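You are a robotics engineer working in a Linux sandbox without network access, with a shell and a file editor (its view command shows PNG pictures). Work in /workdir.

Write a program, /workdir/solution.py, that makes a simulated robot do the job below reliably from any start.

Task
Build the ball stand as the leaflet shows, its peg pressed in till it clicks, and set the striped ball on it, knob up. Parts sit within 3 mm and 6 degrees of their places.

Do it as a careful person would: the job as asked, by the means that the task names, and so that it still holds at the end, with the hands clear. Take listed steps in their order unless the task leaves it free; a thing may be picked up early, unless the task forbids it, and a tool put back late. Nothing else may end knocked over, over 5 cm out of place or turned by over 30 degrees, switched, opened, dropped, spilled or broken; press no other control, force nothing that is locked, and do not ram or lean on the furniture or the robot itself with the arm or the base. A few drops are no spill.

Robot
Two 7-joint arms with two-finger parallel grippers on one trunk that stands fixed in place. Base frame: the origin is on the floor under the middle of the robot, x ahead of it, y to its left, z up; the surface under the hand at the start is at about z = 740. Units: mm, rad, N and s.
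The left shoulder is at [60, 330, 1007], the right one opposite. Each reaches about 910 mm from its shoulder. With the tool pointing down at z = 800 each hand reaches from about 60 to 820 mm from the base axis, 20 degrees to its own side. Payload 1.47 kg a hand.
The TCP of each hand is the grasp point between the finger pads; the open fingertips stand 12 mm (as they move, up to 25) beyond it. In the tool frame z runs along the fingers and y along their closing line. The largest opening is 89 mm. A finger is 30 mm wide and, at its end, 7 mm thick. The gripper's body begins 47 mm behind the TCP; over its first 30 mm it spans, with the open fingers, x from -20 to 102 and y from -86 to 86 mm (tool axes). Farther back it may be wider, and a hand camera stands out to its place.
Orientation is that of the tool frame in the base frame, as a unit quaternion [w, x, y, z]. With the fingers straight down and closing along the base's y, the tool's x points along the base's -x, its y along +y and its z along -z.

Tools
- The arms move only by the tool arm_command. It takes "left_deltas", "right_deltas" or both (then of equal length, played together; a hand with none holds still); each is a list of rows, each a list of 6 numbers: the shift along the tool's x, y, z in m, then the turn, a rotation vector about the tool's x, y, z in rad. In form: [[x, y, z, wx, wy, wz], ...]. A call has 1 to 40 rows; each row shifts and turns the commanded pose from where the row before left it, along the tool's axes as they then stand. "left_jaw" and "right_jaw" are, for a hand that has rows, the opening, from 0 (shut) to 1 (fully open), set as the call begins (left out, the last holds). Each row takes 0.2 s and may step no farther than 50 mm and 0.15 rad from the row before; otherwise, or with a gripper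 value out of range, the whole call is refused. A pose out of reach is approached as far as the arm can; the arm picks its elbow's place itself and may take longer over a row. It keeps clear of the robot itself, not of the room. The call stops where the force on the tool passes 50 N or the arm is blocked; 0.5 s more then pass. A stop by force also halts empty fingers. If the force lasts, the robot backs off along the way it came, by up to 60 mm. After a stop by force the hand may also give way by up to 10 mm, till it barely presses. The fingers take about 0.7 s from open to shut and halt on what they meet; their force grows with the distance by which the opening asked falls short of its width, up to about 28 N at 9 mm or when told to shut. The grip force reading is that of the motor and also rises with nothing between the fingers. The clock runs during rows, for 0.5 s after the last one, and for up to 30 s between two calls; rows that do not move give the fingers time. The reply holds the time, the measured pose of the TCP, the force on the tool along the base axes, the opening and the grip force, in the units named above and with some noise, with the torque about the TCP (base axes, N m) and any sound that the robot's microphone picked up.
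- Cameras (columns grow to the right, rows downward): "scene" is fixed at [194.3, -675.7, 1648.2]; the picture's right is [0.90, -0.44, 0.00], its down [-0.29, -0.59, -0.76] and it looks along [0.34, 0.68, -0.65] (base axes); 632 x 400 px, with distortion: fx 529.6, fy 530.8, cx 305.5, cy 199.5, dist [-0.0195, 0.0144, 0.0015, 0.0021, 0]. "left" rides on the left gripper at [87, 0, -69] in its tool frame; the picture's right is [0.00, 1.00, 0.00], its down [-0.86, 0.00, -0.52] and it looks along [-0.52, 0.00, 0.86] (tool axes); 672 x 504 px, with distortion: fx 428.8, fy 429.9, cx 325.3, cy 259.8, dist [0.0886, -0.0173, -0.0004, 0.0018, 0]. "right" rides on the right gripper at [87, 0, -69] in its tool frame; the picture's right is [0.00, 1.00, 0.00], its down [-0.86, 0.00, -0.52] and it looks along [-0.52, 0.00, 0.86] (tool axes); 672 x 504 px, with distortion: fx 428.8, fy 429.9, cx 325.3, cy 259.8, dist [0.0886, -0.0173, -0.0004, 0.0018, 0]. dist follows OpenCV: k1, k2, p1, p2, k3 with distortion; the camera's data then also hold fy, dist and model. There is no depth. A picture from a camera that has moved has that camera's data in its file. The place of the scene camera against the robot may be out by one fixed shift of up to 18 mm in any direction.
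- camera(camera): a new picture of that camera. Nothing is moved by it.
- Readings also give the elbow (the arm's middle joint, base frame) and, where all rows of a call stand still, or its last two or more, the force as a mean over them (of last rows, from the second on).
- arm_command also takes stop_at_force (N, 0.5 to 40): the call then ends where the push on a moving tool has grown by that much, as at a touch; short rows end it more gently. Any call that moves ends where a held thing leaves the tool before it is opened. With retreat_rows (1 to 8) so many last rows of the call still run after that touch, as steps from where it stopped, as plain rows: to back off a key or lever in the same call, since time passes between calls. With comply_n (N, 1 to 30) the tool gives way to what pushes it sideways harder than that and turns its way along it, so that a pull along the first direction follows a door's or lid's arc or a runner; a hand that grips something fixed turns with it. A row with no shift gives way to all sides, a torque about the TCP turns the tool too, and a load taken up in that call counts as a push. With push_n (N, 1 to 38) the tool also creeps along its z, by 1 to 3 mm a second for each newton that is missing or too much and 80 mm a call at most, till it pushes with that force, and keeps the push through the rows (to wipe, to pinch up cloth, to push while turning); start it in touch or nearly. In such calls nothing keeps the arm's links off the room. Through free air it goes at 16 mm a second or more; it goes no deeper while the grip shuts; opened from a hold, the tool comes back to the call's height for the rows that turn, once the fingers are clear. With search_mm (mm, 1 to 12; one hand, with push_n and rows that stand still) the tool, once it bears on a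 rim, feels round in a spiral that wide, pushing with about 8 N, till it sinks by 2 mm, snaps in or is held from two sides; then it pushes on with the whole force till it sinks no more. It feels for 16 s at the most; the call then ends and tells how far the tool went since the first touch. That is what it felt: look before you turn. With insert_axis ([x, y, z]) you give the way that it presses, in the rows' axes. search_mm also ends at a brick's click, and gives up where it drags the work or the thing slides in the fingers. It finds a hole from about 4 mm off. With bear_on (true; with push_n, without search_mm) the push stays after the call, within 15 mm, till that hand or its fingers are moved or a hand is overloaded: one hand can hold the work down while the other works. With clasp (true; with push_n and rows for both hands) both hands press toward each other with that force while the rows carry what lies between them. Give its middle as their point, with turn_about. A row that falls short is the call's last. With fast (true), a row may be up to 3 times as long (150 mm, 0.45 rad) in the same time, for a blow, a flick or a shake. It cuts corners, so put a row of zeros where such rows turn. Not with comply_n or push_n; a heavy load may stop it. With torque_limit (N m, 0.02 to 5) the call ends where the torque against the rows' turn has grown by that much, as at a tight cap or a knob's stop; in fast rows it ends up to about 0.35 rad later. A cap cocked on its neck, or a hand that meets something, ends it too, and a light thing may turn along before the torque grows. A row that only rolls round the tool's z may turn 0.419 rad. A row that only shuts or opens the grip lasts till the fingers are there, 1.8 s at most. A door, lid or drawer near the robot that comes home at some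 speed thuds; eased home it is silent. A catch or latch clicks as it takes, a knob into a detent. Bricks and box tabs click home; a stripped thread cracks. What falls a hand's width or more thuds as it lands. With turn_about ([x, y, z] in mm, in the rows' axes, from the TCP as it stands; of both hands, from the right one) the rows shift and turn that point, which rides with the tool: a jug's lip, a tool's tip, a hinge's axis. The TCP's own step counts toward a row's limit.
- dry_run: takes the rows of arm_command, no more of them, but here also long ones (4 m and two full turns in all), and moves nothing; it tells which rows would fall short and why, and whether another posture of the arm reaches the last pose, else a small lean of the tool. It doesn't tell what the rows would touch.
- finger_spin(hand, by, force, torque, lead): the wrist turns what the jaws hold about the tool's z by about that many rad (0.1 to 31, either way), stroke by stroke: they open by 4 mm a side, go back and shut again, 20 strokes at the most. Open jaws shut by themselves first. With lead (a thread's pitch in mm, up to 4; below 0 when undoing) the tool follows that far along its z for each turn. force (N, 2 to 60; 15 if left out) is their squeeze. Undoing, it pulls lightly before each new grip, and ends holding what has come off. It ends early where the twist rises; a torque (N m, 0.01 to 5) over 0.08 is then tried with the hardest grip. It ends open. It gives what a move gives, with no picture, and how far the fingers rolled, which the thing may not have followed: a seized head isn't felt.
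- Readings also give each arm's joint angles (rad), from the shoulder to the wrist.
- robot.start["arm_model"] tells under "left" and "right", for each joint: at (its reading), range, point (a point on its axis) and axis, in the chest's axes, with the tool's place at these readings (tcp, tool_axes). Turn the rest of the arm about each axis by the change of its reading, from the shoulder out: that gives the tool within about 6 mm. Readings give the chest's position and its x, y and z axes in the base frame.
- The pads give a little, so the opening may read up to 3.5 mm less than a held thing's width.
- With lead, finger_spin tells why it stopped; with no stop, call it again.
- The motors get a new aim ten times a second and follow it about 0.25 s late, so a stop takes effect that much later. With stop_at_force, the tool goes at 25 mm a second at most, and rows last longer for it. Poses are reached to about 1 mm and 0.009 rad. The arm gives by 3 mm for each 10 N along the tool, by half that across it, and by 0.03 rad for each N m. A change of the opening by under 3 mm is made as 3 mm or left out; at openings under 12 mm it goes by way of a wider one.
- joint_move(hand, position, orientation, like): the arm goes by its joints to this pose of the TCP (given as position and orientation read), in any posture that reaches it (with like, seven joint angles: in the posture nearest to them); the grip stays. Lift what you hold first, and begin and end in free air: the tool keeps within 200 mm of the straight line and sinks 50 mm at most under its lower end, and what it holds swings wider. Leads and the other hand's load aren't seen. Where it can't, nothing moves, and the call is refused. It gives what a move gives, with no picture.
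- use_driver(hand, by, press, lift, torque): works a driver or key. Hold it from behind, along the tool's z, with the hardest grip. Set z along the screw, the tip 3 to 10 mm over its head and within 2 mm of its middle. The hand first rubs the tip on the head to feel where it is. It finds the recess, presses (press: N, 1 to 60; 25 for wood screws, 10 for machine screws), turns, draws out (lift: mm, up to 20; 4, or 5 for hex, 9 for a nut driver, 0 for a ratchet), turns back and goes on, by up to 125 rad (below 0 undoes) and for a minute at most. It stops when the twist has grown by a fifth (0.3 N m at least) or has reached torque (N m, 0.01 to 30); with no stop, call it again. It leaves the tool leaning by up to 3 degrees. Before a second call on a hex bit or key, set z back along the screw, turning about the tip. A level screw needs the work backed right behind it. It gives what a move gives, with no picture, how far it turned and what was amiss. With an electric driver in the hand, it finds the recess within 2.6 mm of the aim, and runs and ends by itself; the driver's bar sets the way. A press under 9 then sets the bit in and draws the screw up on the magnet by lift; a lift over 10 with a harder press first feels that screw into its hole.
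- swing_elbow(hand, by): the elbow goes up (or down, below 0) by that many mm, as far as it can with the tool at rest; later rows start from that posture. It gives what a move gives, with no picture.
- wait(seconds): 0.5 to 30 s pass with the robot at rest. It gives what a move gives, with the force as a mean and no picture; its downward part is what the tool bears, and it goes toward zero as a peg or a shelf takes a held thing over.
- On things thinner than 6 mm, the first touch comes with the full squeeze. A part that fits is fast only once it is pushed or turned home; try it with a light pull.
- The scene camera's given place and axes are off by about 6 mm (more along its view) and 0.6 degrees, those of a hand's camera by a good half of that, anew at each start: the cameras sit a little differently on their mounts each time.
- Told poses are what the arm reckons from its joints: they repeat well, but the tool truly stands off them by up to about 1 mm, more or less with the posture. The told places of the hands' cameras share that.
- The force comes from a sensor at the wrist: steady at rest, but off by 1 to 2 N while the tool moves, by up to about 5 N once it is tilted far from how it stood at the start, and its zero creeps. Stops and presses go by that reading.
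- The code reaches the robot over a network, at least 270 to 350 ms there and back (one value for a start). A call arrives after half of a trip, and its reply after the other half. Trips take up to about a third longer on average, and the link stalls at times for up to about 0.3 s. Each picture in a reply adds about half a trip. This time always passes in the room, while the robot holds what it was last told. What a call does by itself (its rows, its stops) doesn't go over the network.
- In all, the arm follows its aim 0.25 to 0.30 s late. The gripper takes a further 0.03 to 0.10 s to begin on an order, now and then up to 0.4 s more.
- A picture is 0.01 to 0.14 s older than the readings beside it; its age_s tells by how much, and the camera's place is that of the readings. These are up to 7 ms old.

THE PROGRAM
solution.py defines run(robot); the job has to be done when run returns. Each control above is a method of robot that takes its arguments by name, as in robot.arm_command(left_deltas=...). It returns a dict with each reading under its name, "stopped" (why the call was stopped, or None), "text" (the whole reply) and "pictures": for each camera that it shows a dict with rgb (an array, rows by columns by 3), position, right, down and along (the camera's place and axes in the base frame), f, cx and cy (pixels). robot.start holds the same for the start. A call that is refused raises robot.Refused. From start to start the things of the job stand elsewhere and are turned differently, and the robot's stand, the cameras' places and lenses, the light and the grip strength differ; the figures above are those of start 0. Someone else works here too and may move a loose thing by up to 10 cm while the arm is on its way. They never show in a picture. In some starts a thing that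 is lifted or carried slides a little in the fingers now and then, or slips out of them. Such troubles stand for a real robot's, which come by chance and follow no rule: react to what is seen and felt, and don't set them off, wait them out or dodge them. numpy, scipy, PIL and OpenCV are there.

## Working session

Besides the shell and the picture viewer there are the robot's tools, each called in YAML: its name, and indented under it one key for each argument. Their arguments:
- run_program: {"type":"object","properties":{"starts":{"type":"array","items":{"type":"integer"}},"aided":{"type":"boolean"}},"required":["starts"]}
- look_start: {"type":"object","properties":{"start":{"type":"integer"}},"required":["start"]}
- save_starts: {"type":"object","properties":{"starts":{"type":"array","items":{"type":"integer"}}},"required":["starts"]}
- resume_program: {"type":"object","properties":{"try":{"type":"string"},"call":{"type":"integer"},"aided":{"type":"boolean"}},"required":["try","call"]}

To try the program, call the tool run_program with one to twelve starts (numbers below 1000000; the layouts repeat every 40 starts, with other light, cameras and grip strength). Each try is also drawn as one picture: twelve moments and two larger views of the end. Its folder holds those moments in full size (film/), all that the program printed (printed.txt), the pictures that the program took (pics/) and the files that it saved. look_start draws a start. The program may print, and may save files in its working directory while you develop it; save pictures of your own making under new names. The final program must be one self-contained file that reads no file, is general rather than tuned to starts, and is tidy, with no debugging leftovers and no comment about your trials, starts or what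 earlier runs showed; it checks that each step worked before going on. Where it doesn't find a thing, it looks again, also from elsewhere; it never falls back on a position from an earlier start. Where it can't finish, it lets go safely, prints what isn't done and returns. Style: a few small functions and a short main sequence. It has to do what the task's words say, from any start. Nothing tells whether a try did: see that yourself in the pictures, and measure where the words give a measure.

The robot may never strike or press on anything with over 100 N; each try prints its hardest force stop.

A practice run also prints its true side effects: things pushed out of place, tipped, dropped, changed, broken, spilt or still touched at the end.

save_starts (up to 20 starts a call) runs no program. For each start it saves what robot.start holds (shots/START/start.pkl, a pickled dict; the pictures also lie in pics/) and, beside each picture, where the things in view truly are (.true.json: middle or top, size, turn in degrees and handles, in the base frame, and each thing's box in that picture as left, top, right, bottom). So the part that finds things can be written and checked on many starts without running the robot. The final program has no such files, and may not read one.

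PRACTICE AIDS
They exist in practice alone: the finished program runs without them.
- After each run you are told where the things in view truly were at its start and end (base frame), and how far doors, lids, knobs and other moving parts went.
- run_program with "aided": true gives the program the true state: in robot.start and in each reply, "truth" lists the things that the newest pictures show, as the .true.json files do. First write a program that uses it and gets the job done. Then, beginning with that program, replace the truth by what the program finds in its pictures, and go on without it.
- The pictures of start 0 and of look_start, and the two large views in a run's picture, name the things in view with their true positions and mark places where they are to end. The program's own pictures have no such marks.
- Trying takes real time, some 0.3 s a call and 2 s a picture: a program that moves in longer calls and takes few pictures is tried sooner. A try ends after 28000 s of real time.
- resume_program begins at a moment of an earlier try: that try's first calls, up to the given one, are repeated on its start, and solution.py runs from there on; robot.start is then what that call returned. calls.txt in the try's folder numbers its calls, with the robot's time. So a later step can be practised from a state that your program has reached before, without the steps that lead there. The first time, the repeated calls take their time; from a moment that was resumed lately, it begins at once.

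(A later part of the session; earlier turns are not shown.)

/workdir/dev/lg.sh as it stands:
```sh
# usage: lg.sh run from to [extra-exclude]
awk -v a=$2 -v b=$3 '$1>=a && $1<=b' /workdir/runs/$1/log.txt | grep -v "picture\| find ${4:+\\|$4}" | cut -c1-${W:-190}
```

```bash
cd /workdir; for r in 3 13 34 16 9; do echo == $r; grep "MOVE\|SEAT\|TROUBLE\|PRESS\|LOST\|SWING" runs/014_start$r/log.txt | cut -c1-125 | grep -v "SEAT.* 0 -\?0\.[0-9]" | uniq -f1 | head -32; done
```

```text
== 3
 389 MOVE lower rail left final cost 0.0 [440.  31. 740.] tilt 0 lean 0 -> [410. -10. 740.] tilt 0 lean 0
 468 MOVE cross rail left final cost 1.7 [559. 334. 740.] tilt 0 lean 0 -> [411. -11. 740.] tilt 0 lean 0
 539 MOVE peg right stop cost 3.8 [672. -58. 748.] tilt 90 lean 10 -> [538.   2. 748.] tilt 90 lean 10
 598 MOVE peg right final cost 18.1 [539.   2. 748.] tilt 90 lean 50 -> [411. -12. 754.] tilt 0 lean 40
 658 SEAT peg 0 1.47 [-0.89  0.12 -1.18 -0.12 -0.03  0.09]
 692 PRESS 0.33
 707 MOVE post left final cost 0.3 [519. 144. 740.] tilt 0 lean 0 -> [374.  27. 740.] tilt 0 lean 0
 766 MOVE post left final cost 0.0 [460. 145. 740.] tilt 0 lean 0 -> [451. -51. 740.] tilt 0 lean 0
 830 MOVE post left final cost 0.8 [558. 179. 740.] tilt 0 lean 0 -> [375. -50. 740.] tilt 0 lean 0
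 896 MOVE post left final cost 0.0 [521. 208. 740.] tilt 0 lean 0 -> [451.  26. 740.] tilt 0 lean 0
 961 MOVE top ring right final cost 0.0 [ 704. -203.  740.] tilt 0 lean 0 -> [413. -13. 814.] tilt 0 lean 0
 977 TROUBLE the top ring is not where it was
1097 MOVE top ring right final cost 0.0 [ 672. -133.  740.] tilt 0 lean 0 -> [413. -13. 814.] tilt 0 lean 0
1188 MOVE ball right final cost 0.0 [ 411. -238.  788.] tilt 0 lean 0 -> [413. -13. 856.] tilt 0 lean 0
1235 SEAT ball 0 1.09 [-0.51 -0.31 -1.08 -0.16  0.11 -0.45]
== 13
 326 MOVE lower rail right final cost 1.2 [689.  25. 740.] tilt 0 lean 10 -> [410. -10. 740.] tilt 0 lean 10
 406 MOVE cross rail left final cost 1.6 [433. 239. 740.] tilt 0 lean 0 -> [410.  -9. 740.] tilt 0 lean 0
 474 MOVE peg right final cost 21.5 [499. 125. 748.] tilt 90 lean 50 -> [410. -10. 754.] tilt 0 lean 40
 567 PRESS -0.59
 581 MOVE post left final cost 1.5 [703. 161. 740.] tilt 0 lean 0 -> [372. -49. 740.] tilt 0 lean 0
 648 MOVE post left final cost 0.0 [602. 139. 740.] tilt 0 lean 0 -> [448.  27. 740.] tilt 0 lean 0
 696 SEAT post 0 1.34 [ 0.41  0.54 -1.33 -0.04 -0.13 -0.25]
 707 MOVE post left final cost 0.0 [557. 160. 740.] tilt 0 lean 0 -> [372.  28. 740.] tilt 0 lean 0
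 770 MOVE post left final cost 0.0 [612. 264. 740.] tilt 0 lean 0 -> [448. -50. 740.] tilt 0 lean 0
 834 MOVE top ring right final cost 8.7 [ 835. -219.  740.] tilt 0 lean 20 -> [410. -12. 814.] tilt 0 lean 20
 916 SWING -86.05 [ 848.49 -470.34  768.09] yaw -60.0 tilt 145.0 66.0
 916 SWING -86.05 [ 839.   -474.52  770.04] yaw -69.2 tilt 150.0 66.0
 916 SWING -86.05 [ 825.98 -474.52  769.51] yaw -80.4 tilt 150.0 66.0
 916 SWING -86.05 [ 813.43 -472.1   768.95] yaw -91.5 tilt 150.0 66.0
 916 SWING -86.05 [ 801.36 -470.6   770.24] yaw -100.7 tilt 150.0 66.0
 916 SWING -86.05 [ 789.77 -466.92  771.36] yaw -110.1 tilt 150.0 66.0
 916 SWING -86.05 [ 780.95 -461.18  772.17] yaw -120.9 tilt 155.0 66.0
 916 SWING -86.05 [ 771.47 -453.56  772.74] yaw -131.2 tilt 155.0 66.0
 947 TROUBLE no grasp brings the ball to its place as things lie
1258 MOVE ball right stop cost 16.0 [ 822. -398.  787.] tilt 64 lean 28 -> [411. -12. 856.] tilt 20 lean 60
1298 TROUBLE the fingers did not close on the ball
1404 MOVE ball right stop cost 15.9 [ 822. -398.  787.] tilt 65 lean 28 -> [411. -12. 856.] tilt 20 lean 60
1416 TROUBLE the ball is not where it was
1517 MOVE ball right stop cost 16.8 [ 822. -398.  788.] tilt 65 lean 29 -> [411. -12. 856.] tilt 20 lean 60
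1540 TROUBLE the fingers did not close on the ball
1644 MOVE ball right final cost 20.0 [ 822. -398.  787.] tilt 62 lean 38 -> [411. -11. 856.] tilt 0 lean 60
1663 TROUBLE the fingers did not close on the ball
1753 MOVE ball right final cost 19.4 [ 822. -398.  788.] tilt 61 lean 38 -> [411. -12. 856.] tilt 0 lean 60
1779 TROUBLE the fingers did not close on the ball
1885 MOVE ball right final cost 18.4 [ 822. -398.  788.] tilt 63 lean 40 -> [411. -12. 856.] tilt 0 lean 60
1915 TROUBLE the fingers did not close on the ball
2029 MOVE ball right final cost 18.4 [ 822. -398.  788.] tilt 63 lean 40 -> [411. -11. 856.] tilt 0 lean 60
== 34
 313 MOVE ball right stop cost 20.5 [ 569. -114.  789.] tilt 103 lean 48 -> [ 625. -366.  796.] tilt 0 lean 60
 400 MOVE lower rail right final cost 0.4 [ 633. -176.  740.] tilt 0 lean 0 -> [380. 220. 740.] tilt 0 lean 0
 468 MOVE cross rail right final cost 5.3 [738. -43. 740.] tilt 0 lean 0 -> [380. 221. 740.] tilt 0 lean 0
 534 MOVE peg left final cost 15.8 [ 495. -238.  748.] tilt 90 lean 50 -> [380. 222. 754.] tilt 0 lean 40
 617 PRESS -1.19
 628 MOVE post left final cost 3.2 [712. 230. 740.] tilt 0 lean 0 -> [343. 259. 740.] tilt 0 lean 0
 686 MOVE post left final cost 1.9 [698. 117. 740.] tilt 0 lean 0 -> [420. 182. 740.] tilt 0 lean 0
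 750 MOVE post left final cost 0.0 [631. 123. 740.] tilt 0 lean 0 -> [342. 182. 740.] tilt 0 lean 0
 811 MOVE post left final cost 0.5 [645.  48. 740.] tilt 0 lean 10 -> [418. 259. 740.] tilt 0 lean 10
 875 MOVE top ring left final cost 0.0 [482.  29. 740.] tilt 0 lean 0 -> [382. 221. 814.] tilt 0 lean 0
 936 MOVE ball right final cost 0.5 [ 625. -366.  796.] tilt 0 lean 10 -> [383. 221. 856.] tilt 0 lean 10
 992 SEAT ball 0 1.0 [ 0.47 -0.43 -0.93 -0.02  0.05  0.02]
== 16
 386 MOVE lower rail left final cost 0.0 [573. -17. 740.] tilt 0 lean 0 -> [430.  10. 740.] tilt 0 lean 0
 433 LOST lower rail time_s: 146.2
 433 TROUBLE the lower rail slipped out of the fingers
 572 MOVE lower rail left final cost 0.0 [552. -13. 740.] tilt 0 lean 0 -> [430.  10. 740.] tilt 0 lean 0
 654 MOVE cross rail left final cost 4.0 [645.  95. 740.] tilt 0 lean 10 -> [430.   9. 740.] tilt 0 lean 10
 719 MOVE peg left final cost 15.8 [557. -95. 748.] tilt 90 lean 50 -> [431.   9. 754.] tilt 0 lean 40
 805 PRESS -0.54
 819 MOVE post left final cost 3.0 [740. 192. 740.] tilt 0 lean 0 -> [471.  46. 740.] tilt 0 lean 0
 883 SEAT post 0 -1.27 [ 0.02  0.09  1.27 -0.    0.06 -0.06]
 895 MOVE post left final cost 0.0 [657. 160. 740.] tilt 0 lean 0 -> [394. -29. 740.] tilt 0 lean 0
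 955 MOVE post left final cost 1.1 [609. 227. 740.] tilt 0 lean 0 -> [395.  47. 740.] tilt 0 lean 0
1004 SEAT post 0 21.39 [  0.5   -0.02 -21.39  -0.1    0.24   0.04]
1025 SEAT post 1 -0.11 [ 0.04 -0.5   0.11 -0.03  0.44 -0.01]
1036 MOVE post left final cost 0.0 [652. 217. 740.] tilt 0 lean 0 -> [472. -30. 740.] tilt 0 lean 0
1109 MOVE ball right stop cost 1.8 [ 741. -167.  788.] tilt 0 lean 10 -> [ 675. -316.  796.] tilt 0 lean 10
1171 MOVE top ring right stop cost 12.7 [ 874. -187.  740.] tilt 0 lean 30 -> [ 440. -220.  740.] tilt 0 lean 30
1229 MOVE top ring left final cost 0.0 [ 440. -220.  740.] tilt 0 lean 0 -> [434.   8. 814.] tilt 0 lean 0
1310 MOVE ball right final cost 0.0 [ 675. -316.  796.] tilt 0 lean 0 -> [434.   8. 856.] tilt 0 lean 0
1364 SEAT ball 0 1.1 [-0.59 -0.91 -1.1   0.18  0.13 -0.11]
1474 MOVE ball right stop cost 0.0 [434.   8. 855.] tilt 0 lean 0 -> [ 674. -316.  796.] tilt 0 lean 0
1534 TROUBLE no grasp brings the post to its place as things lie
== 9
 376 MOVE lower rail left final cost 0.0 [503.  23. 740.] tilt 0 lean 0 -> [430.  10. 740.] tilt 0 lean 0
 457 MOVE cross rail left final cost 2.6 [551. 204. 740.] tilt 0 lean 0 -> [430.  10. 740.] tilt 0 lean 0
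 473 TROUBLE the left hand was stopped on its way
 619 MOVE lower rail left final cost 0.0 [430.   9. 740.] tilt 0 lean 0 -> [400. -30. 740.] tilt 0 lean 0
 704 MOVE cross rail right final cost 1.6 [534. 118. 740.] tilt 0 lean 0 -> [400. -30. 740.] tilt 0 lean 0
 767 MOVE peg right stop cost 2.2 [599.  -1. 748.] tilt 90 lean 0 -> [550.  23. 748.] tilt 90 lean 0
 820 TROUBLE the peg did not stay where it was put
 935 MOVE peg left final cost 16.6 [555.  23. 749.] tilt 92 lean 52 -> [400. -30. 754.] tilt 0 lean 40
1003 SEAT peg 0 -1.19 [ 1.15  0.57  0.59 -0.05  0.27 -0.18]
1035 PRESS -0.56
1044 MOVE post left final cost 0.0 [614. 236. 740.] tilt 0 lean 0 -> [361.   8. 740.] tilt 0 lean 0
1097 SEAT post 0 21.18 [  0.19   0.15 -21.18  -0.1    0.03  -0.52]
1118 SEAT post 1 21.64 [  0.51   0.22 -21.64   0.1   -0.04  -0.14]
1138 SEAT post 2 21.93 [  1.23   0.04 -21.93   0.12   0.01  -0.14]
1156 SEAT post 3 -0.16 [-0.75 -0.42  0.16  0.04 -0.23 -0.13]
1168 MOVE post left final cost 0.5 [662. 103. 740.] tilt 0 lean 10 -> [441. -69. 740.] tilt 0 lean 10
1231 MOVE post left final cost 0.0 [495. 274. 740.] tilt 0 lean 0 -> [365. -70. 740.] tilt 0 lean 0
1316 MOVE post left final cost 0.5 [728. 284. 740.] tilt 0 lean 10 -> [441.   6. 740.] tilt 0 lean 10
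1389 MOVE top ring right final cost 2.9 [734. -14. 740.] tilt 0 lean 0 -> [402. -32. 814.] tilt 0 lean 0
1451 MOVE ball right final cost 22.2 [ 651. -180.  789.] tilt 112 lean 62 -> [403. -31. 856.] tilt 0 lean 50
1498 SEAT ball 0 1.18 [-0.67 -0.64 -1.06 -0.08 -0.09 -0.31]
1607 MOVE ball right stop cost 0.0 [403. -31. 856.] tilt 3 lean 3 -> [ 626. -265.  796.] tilt 0 lean 0
1659 TROUBLE no grasp brings the post to its place as things lie
```

```bash
cd /workdir; sh dev/lg.sh 014_start9 457 480; echo; sh dev/lg.sh 014_start9 1075 1160 "adopt" | cut -c1-170; echo; sh dev/lg.sh 014_start16 420 440 | cut -c1-170
```

```text
 457 MOVE cross rail left final cost 2.6 [551. 204. 740.] tilt 0 lean 0 -> [430.  10. 740.] tilt 0 lean 0
 465   call l 177.2 [554.6 167.1 847.3] err [1.9 0.5 1.7 0.2 0.2 0.1] F [0.0, -0.1, 0.1] open 36.0 0.1   
 467 track ['cross rail'] 0.95 [ 0.   -0.04 -0.   -0.    0.    0.02] | vs truth [ 0.6 -0.1 -0. ] yaw 0.3 tilt 0.0/0.0
 470   call l 180.2 [553.9 165.1 814.6] err [ 0.  -0.4 -0.6  0.2  0.1  0.1] F [-0.3, 0.0, 0.2] open 36.0 0.0 8  
 473   call l 182.7 [554.7 164.8 788.4] err [ -0.3   0.4 -13.4   0.2   0.1   0.1] F [-0.7, 0.5, 1.2] open 36.0 0.1 8 stopped in row 1 (left hand): touch 
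 473 TROUBLE the left hand was stopped on its way
 475   call l 184.8 [553.9 165.  788.6] err [ 0.3 -0.8 -0.2  0.2  0.1  0.1] F [-0.3, 0.1, 0.2] open 36.0 0.0   
 477   call l 186.4 [553.6 164.6 868.7] err [-0.2 -0.6 -0.1 -0.2 -0.   0. ] F [-0.1, 0.1, -0.1] open 36.0 0.1   
 477 TROUBLE the left hand was stopped on its way

1076 held 0.65 | vs truth [ 0.3 -0.6  0.3] yaw 0.4 tilt 0.1/1.0
1076 track ['lower rail', 'cross rail', 'peg'] 0.84 [-0.14 -0.06 -0.    0.   -0.   -0.02] | vs truth [ 1.1 -1.1 -0. ] yaw -0.1 tilt 0.0/0.0
1077 track ['lower rail'] 0.95 [ 0.07 -0.19  0.    0.   -0.   -0.05] | vs truth [ 1.2 -0.9 -0. ] yaw -0.1 tilt 0.0/0.0
1082   call l 628.8 [361.1   7.2 848.8] err [ 0.2  0.7  0.3 -0.1  0.  -0.5] F [-0.1, 0.1, 0.7] open 17.9 27.9 15  
1084 held 0.71 | vs truth [ 0.3 -0.1 -0.7] yaw 0.4 tilt 0.1/1.0
1085 track ['lower rail', 'cross rail', 'peg'] 0.82 [-0.22  0.04 -0.   -0.   -0.    0.03] | vs truth [ 1.3 -1.1 -0. ] yaw -0.1 tilt 0.0/0.0
1085 track ['lower rail'] 0.96 [-0.14 -0.12  0.   -0.   -0.   -0.05] | vs truth [ 1.5 -1.1 -0. ] yaw -0.1 tilt 0.0/0.0
1087   call l 631.1 [362.    7.6 844.9] err [ 0.2 -0.1  0.2 -0.1  0.  -0.5] F [-0.3, 0.0, 0.4] open 17.9 27.5   
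1089   call l 632.4 [362.1   7.7 842. ] err [ 0.2 -0.3 -0.4 -0.1  0.  -0.5] F [-0.1, -0.1, 0.6] open 17.9 27.5   
1094   call l 634.5 [362.1   7.5 836.8] err [  0.5  -0.1 -34.8  -0.1   0.   -0.5] F [-0.2, 0.2, 0.7] open 17.9 27.6 10 stopped in row 6 (left hand): touch 
1097   call l 636.1 [361.7   7.5 836.3] err [  0.3   0.1 -35.5  -0.1   0.   -0.5] F [-0.1, 0.2, 0.3] open 17.9 28.3 10 stopped in row 4 (left hand): touch 
1097 SEAT post 0 21.18 [  0.19   0.15 -21.18  -0.1    0.03  -0.52]
1099   call l 637.4 [360.9   7.1 847.2] err [-0.3  0.8 -0.1 -0.   0.  -0. ] F [-0.1, 0.0, 0.3] open 17.9 28.3   
1101   call l 638.7 [362.4   8.  849.1] err [ 0.2 -0.7  0.  -0.1  0.  -0.5] F [-0.2, 0.0, 0.4] open 17.9 27.6 15  
1103 held 0.7 | vs truth [-0.6  0.2  0. ] yaw 0.4 tilt 0.7/0.0
1104 track ['lower rail', 'cross rail', 'peg'] 0.84 [-0.67  0.22 -0.   -0.   -0.    0.31] | vs truth [ 0.8 -0.7 -0. ] yaw 0.2 tilt 0.0/0.0
1104 track ['lower rail'] 0.92 [ 0.03 -0.07  0.   -0.   -0.    0.06] | vs truth [ 0.9 -0.6 -0. ] yaw 0.2 tilt 0.0/0.0
1107   call l 641.0 [362.5   6.4 845. ] err [ 0.  -0.1  0.4  0.1 -0.  -0.1] F [-0.2, 0.2, 0.5] open 17.9 28.3   
1109   call l 642.3 [362.1   6.5 841.8] err [-0.3  0.1  0.1  0.1 -0.  -0.1] F [-0.1, 0.0, 0.4] open 17.9 28.1   
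1115   call l 644.3 [362.2   6.1 836.6] err [ -0.2   0.3 -34.8   0.1  -0.   -0.1] F [-0.1, 0.0, 0.4] open 17.9 27.5 10 stopped in row 6 (left hand): touch 
1118   call l 646.0 [362.7   5.7 837. ] err [  0.4   0.2 -36.4   0.1  -0.   -0.1] F [-0.2, 0.3, 0.5] open 17.9 28.0 10 stopped in row 4 (left hand): touch 
1118 SEAT post 1 21.64 [  0.51   0.22 -21.64   0.1   -0.04  -0.14]
1121   call l 647.2 [362.8   6.2 847.2] err [-0.3 -0.4  0.2  0.   0.1 -0. ] F [0.0, 0.2, 0.4] open 17.9 28.0   
1123   call l 648.5 [362.3   6.3 849.3] err [-0.1  0.1  0.1  0.1 -0.  -0.1] F [-0.2, 0.1, 0.4] open 17.9 27.4 15  
1126 held 0.67 | vs truth [ 0.  -0.1 -0.5] yaw 0.4 tilt 0.1/1.0
1126 track ['lower rail', 'cross rail', 'peg'] 0.84 [-0.91  0.09 -0.   -0.   -0.   -0.  ] | vs truth [ 0.4 -0.3 -0. ] yaw 0.2 tilt 0.0/0.0
1126 track ['lower rail'] 0.91 [-0.06 -0.06  0.   -0.   -0.    0.01] | vs truth [ 0.5 -0.3 -0. ] yaw 0.2 tilt 0.0/0.0
1130   call l 650.9 [363.5   5.3 845.6] err [-0.3 -0.1 -0.2  0.2  0.1 -0.1] F [-0.2, 0.1, 0.5] open 17.9 28.3   
1131   call l 652.1 [363.2   5.4 841. ] err [-0.6  0.1  0.9  0.1  0.  -0.1] F [0.1, 0.0, 0.5] open 17.9 27.6   
1135   call l 654.1 [363.8   5.  837.5] err [ -0.1  -0.  -36.5   0.1   0.   -0.1] F [-0.2, 0.1, 0.7] open 17.9 27.9 10 stopped in row 6 (left hand): touch 
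1138   call l 655.7 [364.    4.7 837.3] err [  0.2   0.  -35.8   0.1   0.   -0.1] F [0.0, 0.0, 0.6] open 17.9 27.6 10 stopped in row 4 (left hand): touch 
1138 SEAT post 2 21.93 [  1.23   0.04 -21.93   0.12   0.01  -0.14]
1140   call l 657.0 [363.4   5.9 848.1] err [-1.3 -0.5 -0.7 -0.2 -0.2 -0.5] F [0.1, 0.1, 0.3] open 17.9 28.3   
1143   call l 658.3 [363.3   5.8 848.8] err [ 0.1 -0.3  0.6 -0.1 -0.2 -0.5] F [0.0, 0.2, 0.3] open 17.9 28.1 15  
1145 held 0.67 | vs truth [-0.3  0.1 -0.1] yaw -0.2 tilt 0.2/1.0
1145 track ['lower rail', 'cross rail', 'peg'] 0.85 [-0.59 -0.07 -0.   -0.   -0.   -0.02] | vs truth [ 1.  -0.7 -0. ] yaw 0.2 tilt 0.0/0.0
1145 track ['lower rail'] 0.9 [-0.02 -0.02  0.   -0.   -0.   -0.01] | vs truth [ 1.  -0.7 -0. ] yaw 0.2 tilt 0.0/0.0
1148   call l 660.6 [362.3   5.8 845.4] err [-0.4  0.5 -0.  -0.1 -0.2 -0.1] F [0.3, 0.2, 0.4] open 17.9 28.2   
1150   call l 661.9 [362.8   6.6 841.6] err [-0.6 -0.4  0.3 -0.1 -0.2 -0.1] F [-0.1, 0.0, 0.5] open 17.9 28.2   
1156   call l 666.2 [363.3   6.1 815.2] err [  0.1  -0.4 -13.6   0.   -0.2  -0.1] F [-0.3, 0.4, 1.7] open 17.9 27.6 10 stopped in row 17 (left hand): touch 
1156 SEAT post 3 -0.16 [-0.75 -0.42  0.16  0.04 -0.23 -0.13]
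1158   call l 668.3 [363.4   6.  815.3] err [ 0.1  0.  -0.1  0.  -0.2 -0.1] F [0.0, 0.1, 0.7] open 34.1 0.0   
1159   call l 669.9 [363.2   4.9 895.5] err [-0.2  0.9 -0.2 -0.1  0.   0. ] F [-0.1, 0.3, 0.3] open 34.1 0.1   

 420   call l 137.7 [548.1  -0.1 775.7] err [-0.1 -0.3 -0.7 -0.1  0.3 -0.2] F [0.2, 0.3, -0.2] open 35.5 0.1 8  
 421   call l 139.0 [548.1  -0.5 769.5] err [ 0.1  0.  -0.5 -0.1  0.3 -0.2] F [-0.1, -0.6, 0.2] open 35.5 0.2 8  
 422 track ['lower rail'] 0.86 [-0.15 -0.01 -0.    0.   -0.    0.03] | vs truth [ 1.  -0.3 -0. ] yaw -0.1 tilt 0.0/0.0
 425   call l 141.8 [548.   -0.6 768.9] err [-0.   0.1 -0.1 -0.1  0.3 -0.2] F [0.0, -0.3, 0.1] open 20.0 27.8   
 427 track ['lower rail'] 0.85 [ 0.01 -0.16 -0.   -0.   -0.   -0.  ] | vs truth [ 1.  -0.3 -0. ] yaw 0.1 tilt 0.1/0.0
 427 hold [ 0.04 -0.16  0.01  0.   -0.32  0.  ]
 429   call l 143.7 [548.5  -1.  799.3] err [ 0.6  0.1 -0.3 -0.2  0.4 -0. ] F [0.4, -0.1, -0.3] open 20.0 28.0   
 433 LOST lower rail time_s: 146.2
 433 TROUBLE the lower rail slipped out of the fingers
 435   call l 148.4 [503.8  -3.4 899.5] err [ 0.1  0.4  0.  -0.  -0.   0.1] F [0.4, -0.2, -0.1] open 36.0 0.1   
 436   call l 150.1 [503.2  -2.1 979.6] err [ 0.3 -0.4 -0.1  0.   0.  -0.1] F [0.4, 0.0, 0.1] open 36.0 0.0   
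 436 TROUBLE the lower rail slipped out of the fingers
 439   call l 154.2 [ 430.5  480.3 1030.3] err [ 0.5 -0.3 -0.3  0.2 -0.1 -0.2] F [0.3, -0.3, 0.2] open 88.8 0.0   
```

```bash
cd /workdir; awk '$1>=1370 && $1<=1475' runs/014_start16/log.txt | grep -v "picture\|  call" | cut -c1-150; echo;  awk '$1>=1510 && $1<=1607' runs/014_start9/log.txt | grep "still\|find" | cut -c1-150; grep -h "still" runs/014_start{3,34}/log.txt | tail -40 | grep "post\|peg" | cut -c1-60
```

```text
1370 track ['lower rail', 'cross rail', 'peg', 'post', 'post', 'post', 'post', 'top ring', 'ball'] 0.83 [-0.19  0.17  0.   -0.   -0.    0.11] | vs tru
1370 still ball 0.81 | vs truth [-0.8 -0.6 -0. ] yaw 25.5 tilt 0.2/1.0
1370 RESULT ball [ 0.32  0.11  0.26 -0.19  0.12  0.11] | vs truth [-0.8 -0.6 -0. ] yaw 25.5 tilt 0.2/1.0
1465 still ball 0.78 | vs truth [-0.5 -0.3 -1. ] yaw 25.7 tilt 0.4/1.0
1466 adopt top ring 0.83 0.88 1.7 [ 0.21 -0.49 -0.35 -1.03  0.06 -0.2 ]
1466 still top ring 0.83 | vs truth [-0.2 -0.5 -0. ] yaw -0.1 tilt 0.0/0.0
1468 adopt cross rail 0.85 0.85 0.7 [ 0.03 -0.17  0.4  -0.33 -0.13 -0.11]
1468 still cross rail 0.85 | vs truth [ 0.3 -0.4 -0. ] yaw 0.2 tilt 0.0/0.0
1469 adopt block 0.93 0.93 0.23 [ 0.03  0.02  0.15  0.04 -0.15  0.01]
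1469 still block 0.93 | vs truth [ 0.1 -0.7  0. ] yaw -0.1 tilt 0.0/0.0
1470 adopt cork ring 0.92 0.93 0.46 [-0.09  0.09  0.31  0.12  0.19  0.  ]
1470 still cork ring 0.92 | vs truth [ 0.4 -0.5  0. ] yaw -5.3 tilt 0.0/0.0
1470 adopt post 0.82 0.83 0.9 [-0.38  0.32  0.55  0.22  0.41  1.04]
1470 still post 0.82 | vs truth [ 0.6 -0.5 -0. ] yaw -0.1 tilt 0.0/0.0
1471 adopt post 0.61 0.72 2.48 [ 2.33  0.42  0.37  0.35 -2.06 -0.01]
1471 still post 0.61 | vs truth [ 1.1 -0.6 -0. ] yaw -0.1 tilt 0.0/0.0
1471 adopt post 0.57 0.77 7.16 [-0.23  1.45 -1.03 -1.86  3.78  3.48]
1471 still post 0.77 | vs truth [-2.8 -0.5 -1.2] yaw 3.3 tilt 4.2/0.0
1472 adopt post 0.7 0.87 1.67 [ 1.25  0.6   0.42  0.18 -0.46 -1.15]
1472 still post 0.7 | vs truth [ 1.3 -0.7 -0.1] yaw -0.1 tilt 0.0/0.0
1472 adopt peg 0.5 0.5 0.0 [ 0.  0.  0.  0. -0.  0.]
1472 still peg 0.5 | vs truth [ 1.1 -0.5  0.1] yaw 1.9 tilt 0.0/0.0
1474 adopt lower rail 0.86 0.87 3.41 [-0.28 -0.07  1.76  0.1   1.22  0.07]
1474 still lower rail 0.86 | vs truth [ 0.2 -0.4 -0. ] yaw -0.2 tilt 0.0/0.0
1474 THING leaflet [830.25 260.32 740.  ] yaw -7.9 tilt 27.0  | vs truth [-26.5   3.   -0.9] yaw 0.1 tilt 27.0/0.0
1474 THING ball [434.1    8.21 854.99] yaw 134.7 tilt 0.4  | vs truth [-0.5 -0.3 -1. ] yaw 25.7 tilt 0.4/1.0
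1474 THING top ring [433.76   8.47 813.97] yaw 44.9 tilt 0.0  | vs truth [-0.2 -0.5 -0. ] yaw -0.1 tilt 0.0/0.0
1474 THING cross rail [433.26   8.56 739.96] yaw 135.2 tilt 0.0  | vs truth [ 0.3 -0.4 -0. ] yaw 0.2 tilt 0.0/0.0
1474 THING block [ 625.09 -155.68  740.01] yaw -0.1 tilt 0.0  | vs truth [ 0.1 -0.7  0. ] yaw -0.1 tilt 0.0/0.0
1474 THING cork ring [ 674.38 -315.52  740.02] yaw -5.3 tilt 0.0  | vs truth [ 0.4 -0.5  0. ] yaw -5.3 tilt 0.0/0.0
1474 THING post [471.63  46.53 739.97] yaw 44.9 tilt 0.0  | vs truth [ 0.6 -0.5 -0. ] yaw -0.1 tilt 0.0/0.0
1474 THING post [395.07 -29.64 739.98] yaw 44.9 tilt 0.0  | vs truth [ 1.1 -0.6 -0. ] yaw -0.1 tilt 0.0/0.0
1474 THING post [395.15  45.58 738.94] yaw 138.3 tilt 4.2  | vs truth [-2.8 -0.5 -1.2] yaw 3.3 tilt 4.2/0.0
1474 THING post [472.25 -29.74 739.95] yaw 134.9 tilt 0.0  | vs truth [ 1.3 -0.7 -0.1] yaw -0.1 tilt 0.0/0.0
1474 THING peg [434.14   8.51 744.96] yaw 134.9 tilt 0.0  | vs truth [ 1.1 -0.5  0.1] yaw 1.9 tilt 0.0/0.0
1474 THING lower rail [433.2    8.57 739.97] yaw 44.8 tilt 0.0  | vs truth [ 0.2 -0.4 -0. ] yaw -0.2 tilt 0.0/0.0
1474 MOVE ball right stop cost 0.0 [434.   8. 855.] tilt 0 lean 0 -> [ 674. -316.  796.] tilt 0 lean 0

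1594 still ball 0.76 | vs truth [-0.3  0.4  0.2] yaw -10.3 tilt 3.1/3.0
1595 still top ring 0.84 | vs truth [ 0. -0. -0.] yaw -0.7 tilt 0.0/0.0
1598 still lower rail 0.81 | vs truth [ 0.4 -0.9 -0. ] yaw -0.1 tilt 0.0/0.0
1599 still block 0.95 | vs truth [ 0.6 -0.4  0. ] yaw -0.0 tilt 0.0/0.0
1601 still cork ring 0.9 | vs truth [ 0.7 -0.3  0. ] yaw -1.4 tilt 0.0/0.0
1601 still post 0.64 | vs truth [ 1.4 -0.3 -0. ] yaw -0.5 tilt 0.0/0.0
1602 still post 0.78 | vs truth [ 0.3 -0.  -0. ] yaw 0.5 tilt 0.0/0.0
1603 still post 0.76 | vs truth [ 2.4 -3.5  0.6] yaw -5.6 tilt 5.5/0.0
1603 still post 0.84 | vs truth [ 1.2  0.4 -0.1] yaw 0.2 tilt 0.0/0.0
1604 still peg 0.5 | vs truth [1.1 0.1 0.1] yaw -24.8 tilt 0.0/0.0
1606 still cross rail 0.88 | vs truth [ 0.5 -0.5 -0. ] yaw 0.3 tilt 0.0/0.0
1089 still post 0.82 | vs truth [1.2 0.5 0. ] yaw -0.0 tilt 
1090 still post 0.78 | vs truth [1.5 0.9 2.3] yaw -1.3 tilt 
1090 still post 0.81 | vs truth [1.2 0.4 0. ] yaw -0.1 tilt 
1091 still post 0.78 | vs truth [ 0.7 -0.3 -0. ] yaw -0.1 ti
1091 still peg 0.73 | vs truth [1.4 0.5 0.1] yaw 10.9 tilt 0
1376 still post 0.73 | vs truth [1.4 0.7 0. ] yaw -0.2 tilt 
1377 still post 0.67 | vs truth [0.5 1.  0. ] yaw -0.2 tilt 
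1378 still post 0.75 | vs truth [1.6 1.6 0. ] yaw -0.3 tilt 
1378 still post 0.66 | vs truth [ 1.3  0.6 -0. ] yaw -0.3 ti
1379 still peg 0.5 | vs truth [0.9 1.6 0.1] yaw 10.7 tilt 0.
 594 still peg 0.59 | vs truth [-0.5  0.1  1.1] yaw -0.2 til
 682 still post 0.81 | vs truth [ 0.2 -0.4  0. ] yaw -0.0 ti
 744 still post 0.81 | vs truth [-0.8 -0.7  0. ] yaw 0.3 til
 806 still post 0.83 | vs truth [-0.7 -0.5  0. ] yaw 0.3 til
 868 still post 0.77 | vs truth [-1.  -0.4  0. ] yaw -0.9 ti
1121 still post 0.8 | vs truth [-0.1 -0.9  0.1] yaw 0.0 tilt
1122 still post 0.73 | vs truth [-0.7 -1.3  0. ] yaw 0.0 til
1122 still post 0.69 | vs truth [-0.1 -0.1  0.1] yaw 0.2 til
1123 still post 0.73 | vs truth [-0.9 -0.5  0. ] yaw 0.2 til
1123 still peg 0.5 | vs truth [-1.  -0.8  0.1] yaw 0.2 tilt 
```

```bash
cd /workdir; for r in 3 13 34 2 16 9; do echo == $r; grep -v "picture\|adopt\|  call" runs/014_start$r/log.txt | grep -B6 -A1 "SEAT peg" | cut -c1-150|grep -v "'lower rail', 'cross rail'\] .*XX"; done; grep -h "RESULT peg" runs/014_*/log.txt; grep -h "mount" runs/014_*/log.txt
```

```text
== 3
 548 track ['peg'] 0.78 [-0.    0.07 -0.99 -0.14 -0.    0.  ] | vs truth [0.9 0.2 0. ] yaw -4.1 tilt 90.0/91.0
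 556 track ['peg'] 0.65 [-0.    0.31 -0.83  0.22 -0.   -0.  ] | vs truth [ 0.4 -0.6  0. ] yaw -3.7 tilt 90.0/91.0
 561 track ['peg'] 0.56 [-0.   -0.51 -0.25  0.   -0.    0.  ] | vs truth [-0.4 -1.   0. ] yaw -18.8 tilt 90.0/91.0
 561 hold [-1.34 -0.51 -0.54  0.    0.22 -0.  ]
 572 held 0.7 | vs truth [ 0.7  1.  -0.7] yaw 5.2 tilt 89.9/90.0
 578 held 0.66 | vs truth [ 0.5  1.1 -0.7] yaw 16.9 tilt 90.2/91.0
 585 SEAT peg 0 -0.36 [ 0.18  0.23  0.4  -0.3  -0.24  0.14]
 591 still peg 0.76 | vs truth [ 1.2  0.4 -0. ] yaw 9.7 tilt 90.0/91.0
--
 632 held 0.81 | vs truth [ 1.6 -1.   0.6] yaw 10.3 tilt 2.8/1.0
 633 track ['lower rail', 'cross rail'] 0.86 [-0.87  1.69  0.01 -0.    0.   -0.08] | vs truth [ 0.7 -1.2 -0. ] yaw -0.1 tilt 0.0/0.0
 633 track ['cross rail'] 0.79 [-0.17  0.02  0.   -0.    0.   -0.07] | vs truth [ 0.7 -1.3 -0. ] yaw -0.1 tilt 0.0/0.0
 640 held 0.79 | vs truth [ 1.4 -1.2  0.4] yaw 11.0 tilt 0.2/2.0
 640 track ['lower rail', 'cross rail'] 0.8 [-0.19  0.19  0.01 -0.    0.    0.04] | vs truth [ 0.7 -1.5 -0. ] yaw -0.0 tilt 0.0/0.0
 640 track ['cross rail'] 0.76 [-0.28  0.22  0.   -0.    0.    0.07] | vs truth [ 1.1 -1.5 -0. ] yaw -0.0 tilt 0.0/0.0
 658 SEAT peg 0 1.47 [-0.89  0.12 -1.18 -0.12 -0.03  0.09]
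 663 track ['lower rail', 'cross rail', 'peg'] 0.88 [ 0.35 -0.25  0.    0.   -0.    0.05] | vs truth [-0.3 -1.1 -0. ] yaw 0.0 tilt 0.0/0.0
== 13
 509 held 0.73 | vs truth [ 0.3 -0.   0.7] yaw 1.6 tilt 0.3/1.0
 510 track ['lower rail', 'cross rail'] 0.87 [-0.32  0.72 -0.    0.    0.   -0.04] | vs truth [ 0.1  0.4 -0. ] yaw 0.4 tilt 0.0/0.0
 510 track ['cross rail'] 0.97 [ 0.23  0.06  0.    0.    0.   -0.05] | vs truth [-0.2  0.5 -0. ] yaw 0.4 tilt 0.0/0.0
 517 held 0.75 | vs truth [ 0.7 -0.1  0.3] yaw 1.6 tilt 0.3/1.0
 517 track ['lower rail', 'cross rail'] 0.83 [0.12 0.44 0.   0.   0.   0.03] | vs truth [ 0.3 -0.  -0. ] yaw 0.5 tilt 0.0/0.0
 517 track ['cross rail'] 0.95 [ 0.13  0.03 -0.    0.   -0.   -0.02] | vs truth [-0.1  0.1 -0. ] yaw 0.4 tilt 0.0/0.0
 528 SEAT peg 0 0.01 [ 0.3   0.12 -0.27  0.23 -0.18 -0.15]
 534 track ['lower rail', 'cross rail', 'peg'] 0.87 [-0.16 -0.77 -0.   -0.    0.    0.29] | vs truth [-0.1 -0.4 -0. ] yaw -0.3 tilt 0.0/0.0
== 34
 568 held 0.71 | vs truth [-0.5 -0.5  0.9] yaw 0.1 tilt 0.3/1.0
 568 track ['lower rail', 'cross rail'] 0.83 [-0.02  0.02  0.01  0.   -0.    0.05] | vs truth [-0.2 -0.3  0. ] yaw 0.1 tilt 0.0/0.0
 568 track ['cross rail'] 0.76 [ 0.13 -0.04  0.   -0.   -0.   -0.01] | vs truth [-0.5 -0.5  0. ] yaw 0.0 tilt 0.0/0.0
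 575 held 0.77 | vs truth [-0.6 -0.5  0.8] yaw 0.1 tilt 0.3/1.0
 576 track ['lower rail', 'cross rail'] 0.72 [ 0.26  0.15  0.01  0.   -0.    0.07] | vs truth [-0.5 -0.3  0. ] yaw 0.1 tilt 0.0/0.0
 576 track ['cross rail'] 0.73 [ 0.38 -0.15  0.   -0.   -0.   -0.04] | vs truth [-1.1 -0.5  0. ] yaw 0.1 tilt 0.0/0.0
 587 SEAT peg 0 -0.48 [ 1.08 -0.19 -0.29  0.01  0.36 -0.05]
 594 track ['lower rail', 'cross rail', 'peg'] 0.79 [-0.7  -0.16  0.01 -0.   -0.   -0.3 ] | vs truth [0.1 0.4 0. ] yaw -0.2 tilt 0.0/0.0
== 2
 676 held 0.74 | vs truth [ 0.8 -1.   0.7] yaw 1.6 tilt 0.8/1.0
 676 track ['lower rail', 'cross rail'] 0.76 [ 0.17  2.14  0.    0.    0.   -0.1 ] | vs truth [ 2.  -1.5 -0. ] yaw -0.3 tilt 0.0/0.0
 676 track ['cross rail'] 0.92 [-0.32 -0.01  0.   -0.   -0.    0.02] | vs truth [ 1.7 -2.  -0. ] yaw -0.5 tilt 0.0/0.0
 682 held 0.75 | vs truth [ 1.1 -0.7  1.1] yaw 1.5 tilt 0.2/1.0
 682 track ['lower rail', 'cross rail'] 0.59 [-0.08  1.31  0.01  0.    0.   -0.01] | vs truth [ 3.  -2.4 -0. ] yaw -0.3 tilt 0.0/0.0
 682 track ['cross rail'] 0.71 [-1.09  0.04  0.   -0.   -0.    0.08] | vs truth [ 2.  -2.1 -0. ] yaw -0.4 tilt 0.0/0.0
 699 SEAT peg 0 2.5 [-1.46 -0.03 -2.03 -0.03 -0.06  0.06]
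 707 held 0.56 | vs truth [ 2.1 -1.8  1. ] yaw 1.5 tilt 0.5/1.0
== 16
 754 held 0.74 | vs truth [ 0.  -0.3  0.3] yaw 2.4 tilt 0.2/1.0
 754 track ['lower rail', 'cross rail'] 0.78 [-0.08  0.87 -0.01 -0.    0.    0.1 ] | vs truth [-0.3 -0.6 -0. ] yaw 0.3 tilt 0.0/0.0
 754 track ['cross rail'] 0.7 [-0.03  0.03 -0.01  0.    0.   -0.13] | vs truth [-0.3 -0.6 -0. ] yaw 0.1 tilt 0.0/0.0
 760 held 0.76 | vs truth [-0.1 -0.9  0. ] yaw 2.4 tilt 0.1/1.0
 760 track ['lower rail', 'cross rail'] 0.78 [-0.23 -0.27 -0.01 -0.    0.    0.03] | vs truth [-0.2 -1.  -0. ] yaw 0.3 tilt 0.0/0.0
 761 track ['cross rail'] 0.73 [-0.02  0.05 -0.    0.    0.   -0.01] | vs truth [-0.3 -1.  -0. ] yaw 0.1 tilt 0.0/0.0
 770 SEAT peg 0 -0.5 [ 0.37  0.47  0.34 -0.04 -0.15  0.14]
 775 track ['lower rail', 'cross rail', 'peg'] 0.81 [ 0.57 -0.07 -0.01  0.    0.   -0.14] | vs truth [ 0.2  0.4 -0. ] yaw 0.2 tilt 0.0/0.0
== 9
 781 track ['peg'] 0.75 [ 0.    0.3  -0.38 -0.38 -0.   -0.  ] | vs truth [ 0.2 -0.3  0. ] yaw 3.2 tilt 90.0/91.0
 788 track ['peg'] 0.57 [ 0.    0.16  0.02  0.31 -0.    0.  ] | vs truth [ 0.2 -0.2  0. ] yaw 3.1 tilt 90.0/91.0
 792 track ['peg'] 0.48 [-0.    0.22 -0.13  0.   -0.   -0.  ] | vs truth [0.1 0.1 0. ] yaw -30.7 tilt 90.0/91.0
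 792 hold [ 0.19 -0.22 -0.24 -0.    0.31  0.  ]
 802 held 0.62 | vs truth [-0.  -0.3 -0.4] yaw 11.7 tilt 90.3/91.0
 808 held 0.61 | vs truth [-0.  -0.6 -0.3] yaw 9.5 tilt 90.2/91.0
 814 SEAT peg 0 -0.44 [ 0.25 -0.22  0.44  0.4  -0.31 -0.06]
 820 still peg 0.79 | vs truth [ 0.8 -3.3 -4.7] yaw -4.8 tilt 92.3/91.0
--
 985 held 0.79 | vs truth [-0.2 -0.3  0.2] yaw -24.9 tilt 0.3/2.0
 985 track ['lower rail', 'cross rail'] 0.82 [ 0.11  0.23 -0.    0.    0.    0.25] | vs truth [ 0.8  0.  -0. ] yaw 0.7 tilt 0.0/0.0
 985 track ['cross rail'] 0.94 [-0.09  0.04 -0.   -0.   -0.    0.06] | vs truth [ 0.1 -0.6 -0. ] yaw 0.4 tilt 0.0/0.0
 990 held 0.8 | vs truth [-0.4 -0.4 -0. ] yaw -25.4 tilt 0.2/1.0
 991 track ['lower rail', 'cross rail'] 0.79 [ 0.06  0.12 -0.    0.    0.   -0.04] | vs truth [ 0.6 -0.  -0. ] yaw 0.6 tilt 0.0/0.0
 991 track ['cross rail'] 0.9 [-0.12  0.05 -0.   -0.   -0.    0.05] | vs truth [ 0.1 -0.6 -0. ] yaw 0.4 tilt 0.0/0.0
1003 SEAT peg 0 -1.19 [ 1.15  0.57  0.59 -0.05  0.27 -0.18]
1009 track ['lower rail', 'cross rail', 'peg'] 0.79 [-0.64 -0.22 -0.    0.    0.    0.53] | vs truth [ 0.2 -0.3 -0. ] yaw 0.2 tilt 0.0/0.0
 534 RESULT peg [-0.77  0.15 -0.    0.    0.    0.29] | vs truth [-0.5 -0.2  0.1] yaw 2.7 tilt 0.0/1.0
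 775 RESULT peg [ 3.19  0.03 -2.67  0.25  0.2  -0.14] | vs truth [-2.6 -3.3 -1.6] yaw 2.0 tilt 0.3/1.0
 591 RESULT peg [-0.   -0.55  1.14 -0.38 -0.    0.  ] | vs truth [ 1.2  0.4 -0. ] yaw 9.7 tilt 90.0/91.0
 663 RESULT peg [-0.35  0.25  0.   -0.    0.    0.05] | vs truth [ 1.  -1.1 -0.9] yaw 11.0 tilt 0.0/3.0
 594 RESULT peg [-0.69 -0.16  0.01 -0.   -0.   -0.3 ] | vs truth [-0.5  0.1  1.1] yaw -0.2 tilt 0.0/0.0
 820 RESULT peg [ 3.97 -4.8  -2.42 -0.02  2.34  0.16] | vs truth [ 0.8 -3.3 -4.7] yaw -4.8 tilt 92.3/91.0
1009 RESULT peg [-0.22  0.63 -0.    0.   -0.    0.53] | vs truth [ 0.7 -0.9  2.1] yaw -25.1 tilt 0.0/2.0
 296 mount [ 3.69  2.16 -5.62  0.15 -0.11  0.24]
 296 mount [-2.26 -2.54  7.46  0.16  0.41  0.05]
 300 mount [-1.55  0.22  3.82 -0.06  0.22 -0.08]
 300 mount [-0.38  2.28  2.25  0.5  -0.28  0.13]
 265 mount [ 1.48  2.12  0.14 -0.24 -0.11 -0.22]
 265 mount [ 5.23 -0.02  6.49  0.03 -0.33  0.19]
 317 mount [-0.08  2.2   0.54 -0.21  0.07  0.16]
 317 mount [-2.39 -1.17  0.7  -0.18  0.07 -0.05]
 282 mount [-0.48  0.48 -0.59 -0.14  0.11 -0.02]
 282 mount [ 1.62  0.92  0.03  0.32 -0.09  0.11]
 287 mount [ 0.44 -1.76 -5.13 -0.26 -0.35 -0.1 ]
 287 mount [-0.38 -2.13  3.53  0.26  0.03 -0.17]
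```

```bash
cd /workdir; for r in 3 13 34 16 9; do grep -v "picture\|adopt\|  call\|still" runs/014_start$r/log.txt | grep -A2 "SEAT \(post\|cross\|top\)" | grep -v "^--\|held\|RESULT" | sed "s/\['lower rail.*'\]/S/; s/| vs truth.*//" | cut -c6-80 | awk '/SEAT/{printf "\n%s", $0; next} {printf "   %s", $0}' | cut -c1-130; done
```

```text
SEAT cross rail 0 -0.15 [-0.3   0.17  0.15  0.    0.12 -0.05]   track S 0.91 [-0.2   0.38 -0.    0.    0.   -0.08] 
SEAT post 0 -0.03 [ 0.03 -0.33  0.03 -0.1  -0.37  0.21]   track S 0.86 [-0.24  0.26 -0.    0.   -0.   -0.19] 
SEAT post 0 -0.21 [ 0.17 -0.18  0.21 -0.06  0.15 -0.14]   track S 0.89 [-0.47  0.26  0.   -0.   -0.    0.02] 
SEAT post 0 -0.0 [ 0.12 -0.64  0.   -0.05 -0.13 -0.11]   track S 0.89 [-0.22  0.33 -0.   -0.   -0.    0.33] 
SEAT post 0 0.19 [ 0.07  0.33 -0.19 -0.27 -0.03 -0.23]   track S 0.87 [-0.36  0.13 -0.    0.    0.   -0.3 ] 
SEAT top ring 0 0.77 [ 0.56  0.98 -0.78 -0.25  0.17  0.02]   track S 0.8 [ 0.17 -0.43  0.    0.   -0.   -0.14] 

SEAT cross rail 0 -0.3 [0.42 0.54 0.3  0.25 0.08 0.11]   track S 0.88 [ 0.6   0.6  -0.   -0.    0.   -0.17] 
SEAT post 0 0.02 [ 0.03 -0.35 -0.02  0.09  0.2  -0.19]   track S 0.87 [ 0.81 -0.24 -0.    0.    0.    0.09] 
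SEAT post 0 1.34 [ 0.41  0.54 -1.33 -0.04 -0.13 -0.25]   track S 0.89 [-0.02 -0.59 -0.    0.   -0.   -0.23] 
SEAT post 0 -0.11 [ 0.57  0.14  0.11 -0.04  0.16  0.01]   track S 0.77 [ 0.13  0.51 -0.    0.    0.    0.11] 
SEAT post 0 0.32 [ 0.35 -0.19 -0.32  0.09 -0.05 -0.17]   track S 0.87 [-0.21  0.26 -0.   -0.   -0.    0.11] 
SEAT top ring 0 -0.02 [ 0.58 -0.83  0.24  0.22  0.22  0.16]   track S 0.86 [-0.53  0.33 -0.    0.   -0.    0.22] 

SEAT cross rail 0 -0.27 [ 1.07 -0.67  0.27  0.29  0.2  -0.08]   track S 0.9 [ 0.74 -1.06 -0.    0.    0.    0.03] 
SEAT post 0 0.6 [ 0.49 -0.29 -0.61 -0.05 -0.08 -0.14]   track S 0.83 [-0.15 -0.08  0.    0.   -0.   -0.03] 
SEAT post 0 0.74 [-0.12 -0.3  -0.74 -0.01 -0.23  0.12]   track S 0.87 [-0.03 -0.12  0.    0.   -0.    0.18] 
SEAT post 0 0.37 [-0.01  1.14 -0.38 -0.21 -0.13 -0.15]   track S 0.76 [-0.12  0.2  -0.   -0.   -0.    0.17] 
SEAT post 0 0.11 [ 0.81  0.51  0.03 -0.4   0.11 -0.38]   track S 0.82 [-0.6  -1.18  0.    0.   -0.   -0.26] 
SEAT top ring 0 -0.1 [ 0.46 -0.92  0.1   0.49  0.1   0.1 ]   track S 0.75 [-0.38 -0.02 -0.    0.   -0.    0.18] 

SEAT cross rail 0 -0.2 [ 1.11  0.    0.4   0.06  0.28 -0.14]   track S 0.92 [ 0.45 -1.21 -0.    0.    0.    0.18] 
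SEAT post 0 -1.27 [ 0.02  0.09  1.27 -0.    0.06 -0.06]   track S 0.91 [ 0.92  0.49 -0.   -0.    0.    0.06] 
SEAT post 0 0.36 [ 0.55 -0.28 -0.36 -0.17  0.12 -0.3 ]   track S 0.89 [-0.79  0.26 -0.   -0.   -0.    0.09] 
SEAT post 0 21.39 [  0.5   -0.02 -21.39  -0.1    0.24   0.04]   track S 0.67 [-0.2  -0.6  -0.   -0.    0.   -0.06] 
SEAT post 1 -0.11 [ 0.04 -0.5   0.11 -0.03  0.44 -0.01]   track S 0.77 [ 0.49 -0.05  0.   -0.    0.   -0.05] 
SEAT post 0 0.09 [-0.07 -0.25 -0.09 -0.03 -0.11  0.02]   track S 0.88 [ 0.14 -0.12 -0.    0.    0.    0.13] 
SEAT top ring 0 0.61 [ 0.28 -0.28 -0.54 -0.15 -0.19 -0.15]   MOVE top ring left final cost 0.0 [ 440. -220.  740.] tilt 0 lean 0 -
SEAT top ring 0 -0.22 [ 0.09 -0.93  0.22  0.39  0.32 -0.04]   track S 0.74 [ 0.13 -0.64  0.    0.    0.    0.37] 

SEAT cross rail 0 -0.27 [ 0.63  0.31  0.27 -0.05  0.05 -0.25]   track S 0.88 [-0.51 -0.17 -0.    0.    0.    0.23] 
SEAT post 0 21.18 [  0.19   0.15 -21.18  -0.1    0.03  -0.52]   track S 0.84 [-0.67  0.22 -0.   -0.   -0.    0.31] 
SEAT post 1 21.64 [  0.51   0.22 -21.64   0.1   -0.04  -0.14]   track S 0.84 [-0.91  0.09 -0.   -0.   -0.   -0.  ] 
SEAT post 2 21.93 [  1.23   0.04 -21.93   0.12   0.01  -0.14]   track S 0.85 [-0.59 -0.07 -0.   -0.   -0.   -0.02] 
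SEAT post 3 -0.16 [-0.75 -0.42  0.16  0.04 -0.23 -0.13]   track S 0.86 [ 0.33 -0.53 -0.    0.   -0.   -0.23] 
SEAT post 0 0.41 [ 0.99  0.22 -0.24 -0.1   0.19  0.06]   track S 0.87 [-1.24  0.09 -0.   -0.   -0.   -0.13] 
SEAT post 0 0.46 [-0.22  0.24 -0.46 -0.14  0.02  0.1 ]   track S 0.91 [-0.2   0.41 -0.   -0.   -0.   -0.41] 
SEAT post 0 0.64 [-0.1   0.01 -0.67 -0.29  0.01 -0.11]   track S 0.88 [ 0.19 -0.06 -0.    0.   -0.   -0.19] 
SEAT top ring 0 -0.47 [ 0.64 -0.6   0.47  0.29  0.33 -0.23]   track S 0.73 [-0.7  -0.65 -0.    0.    0.    0.28] 
```

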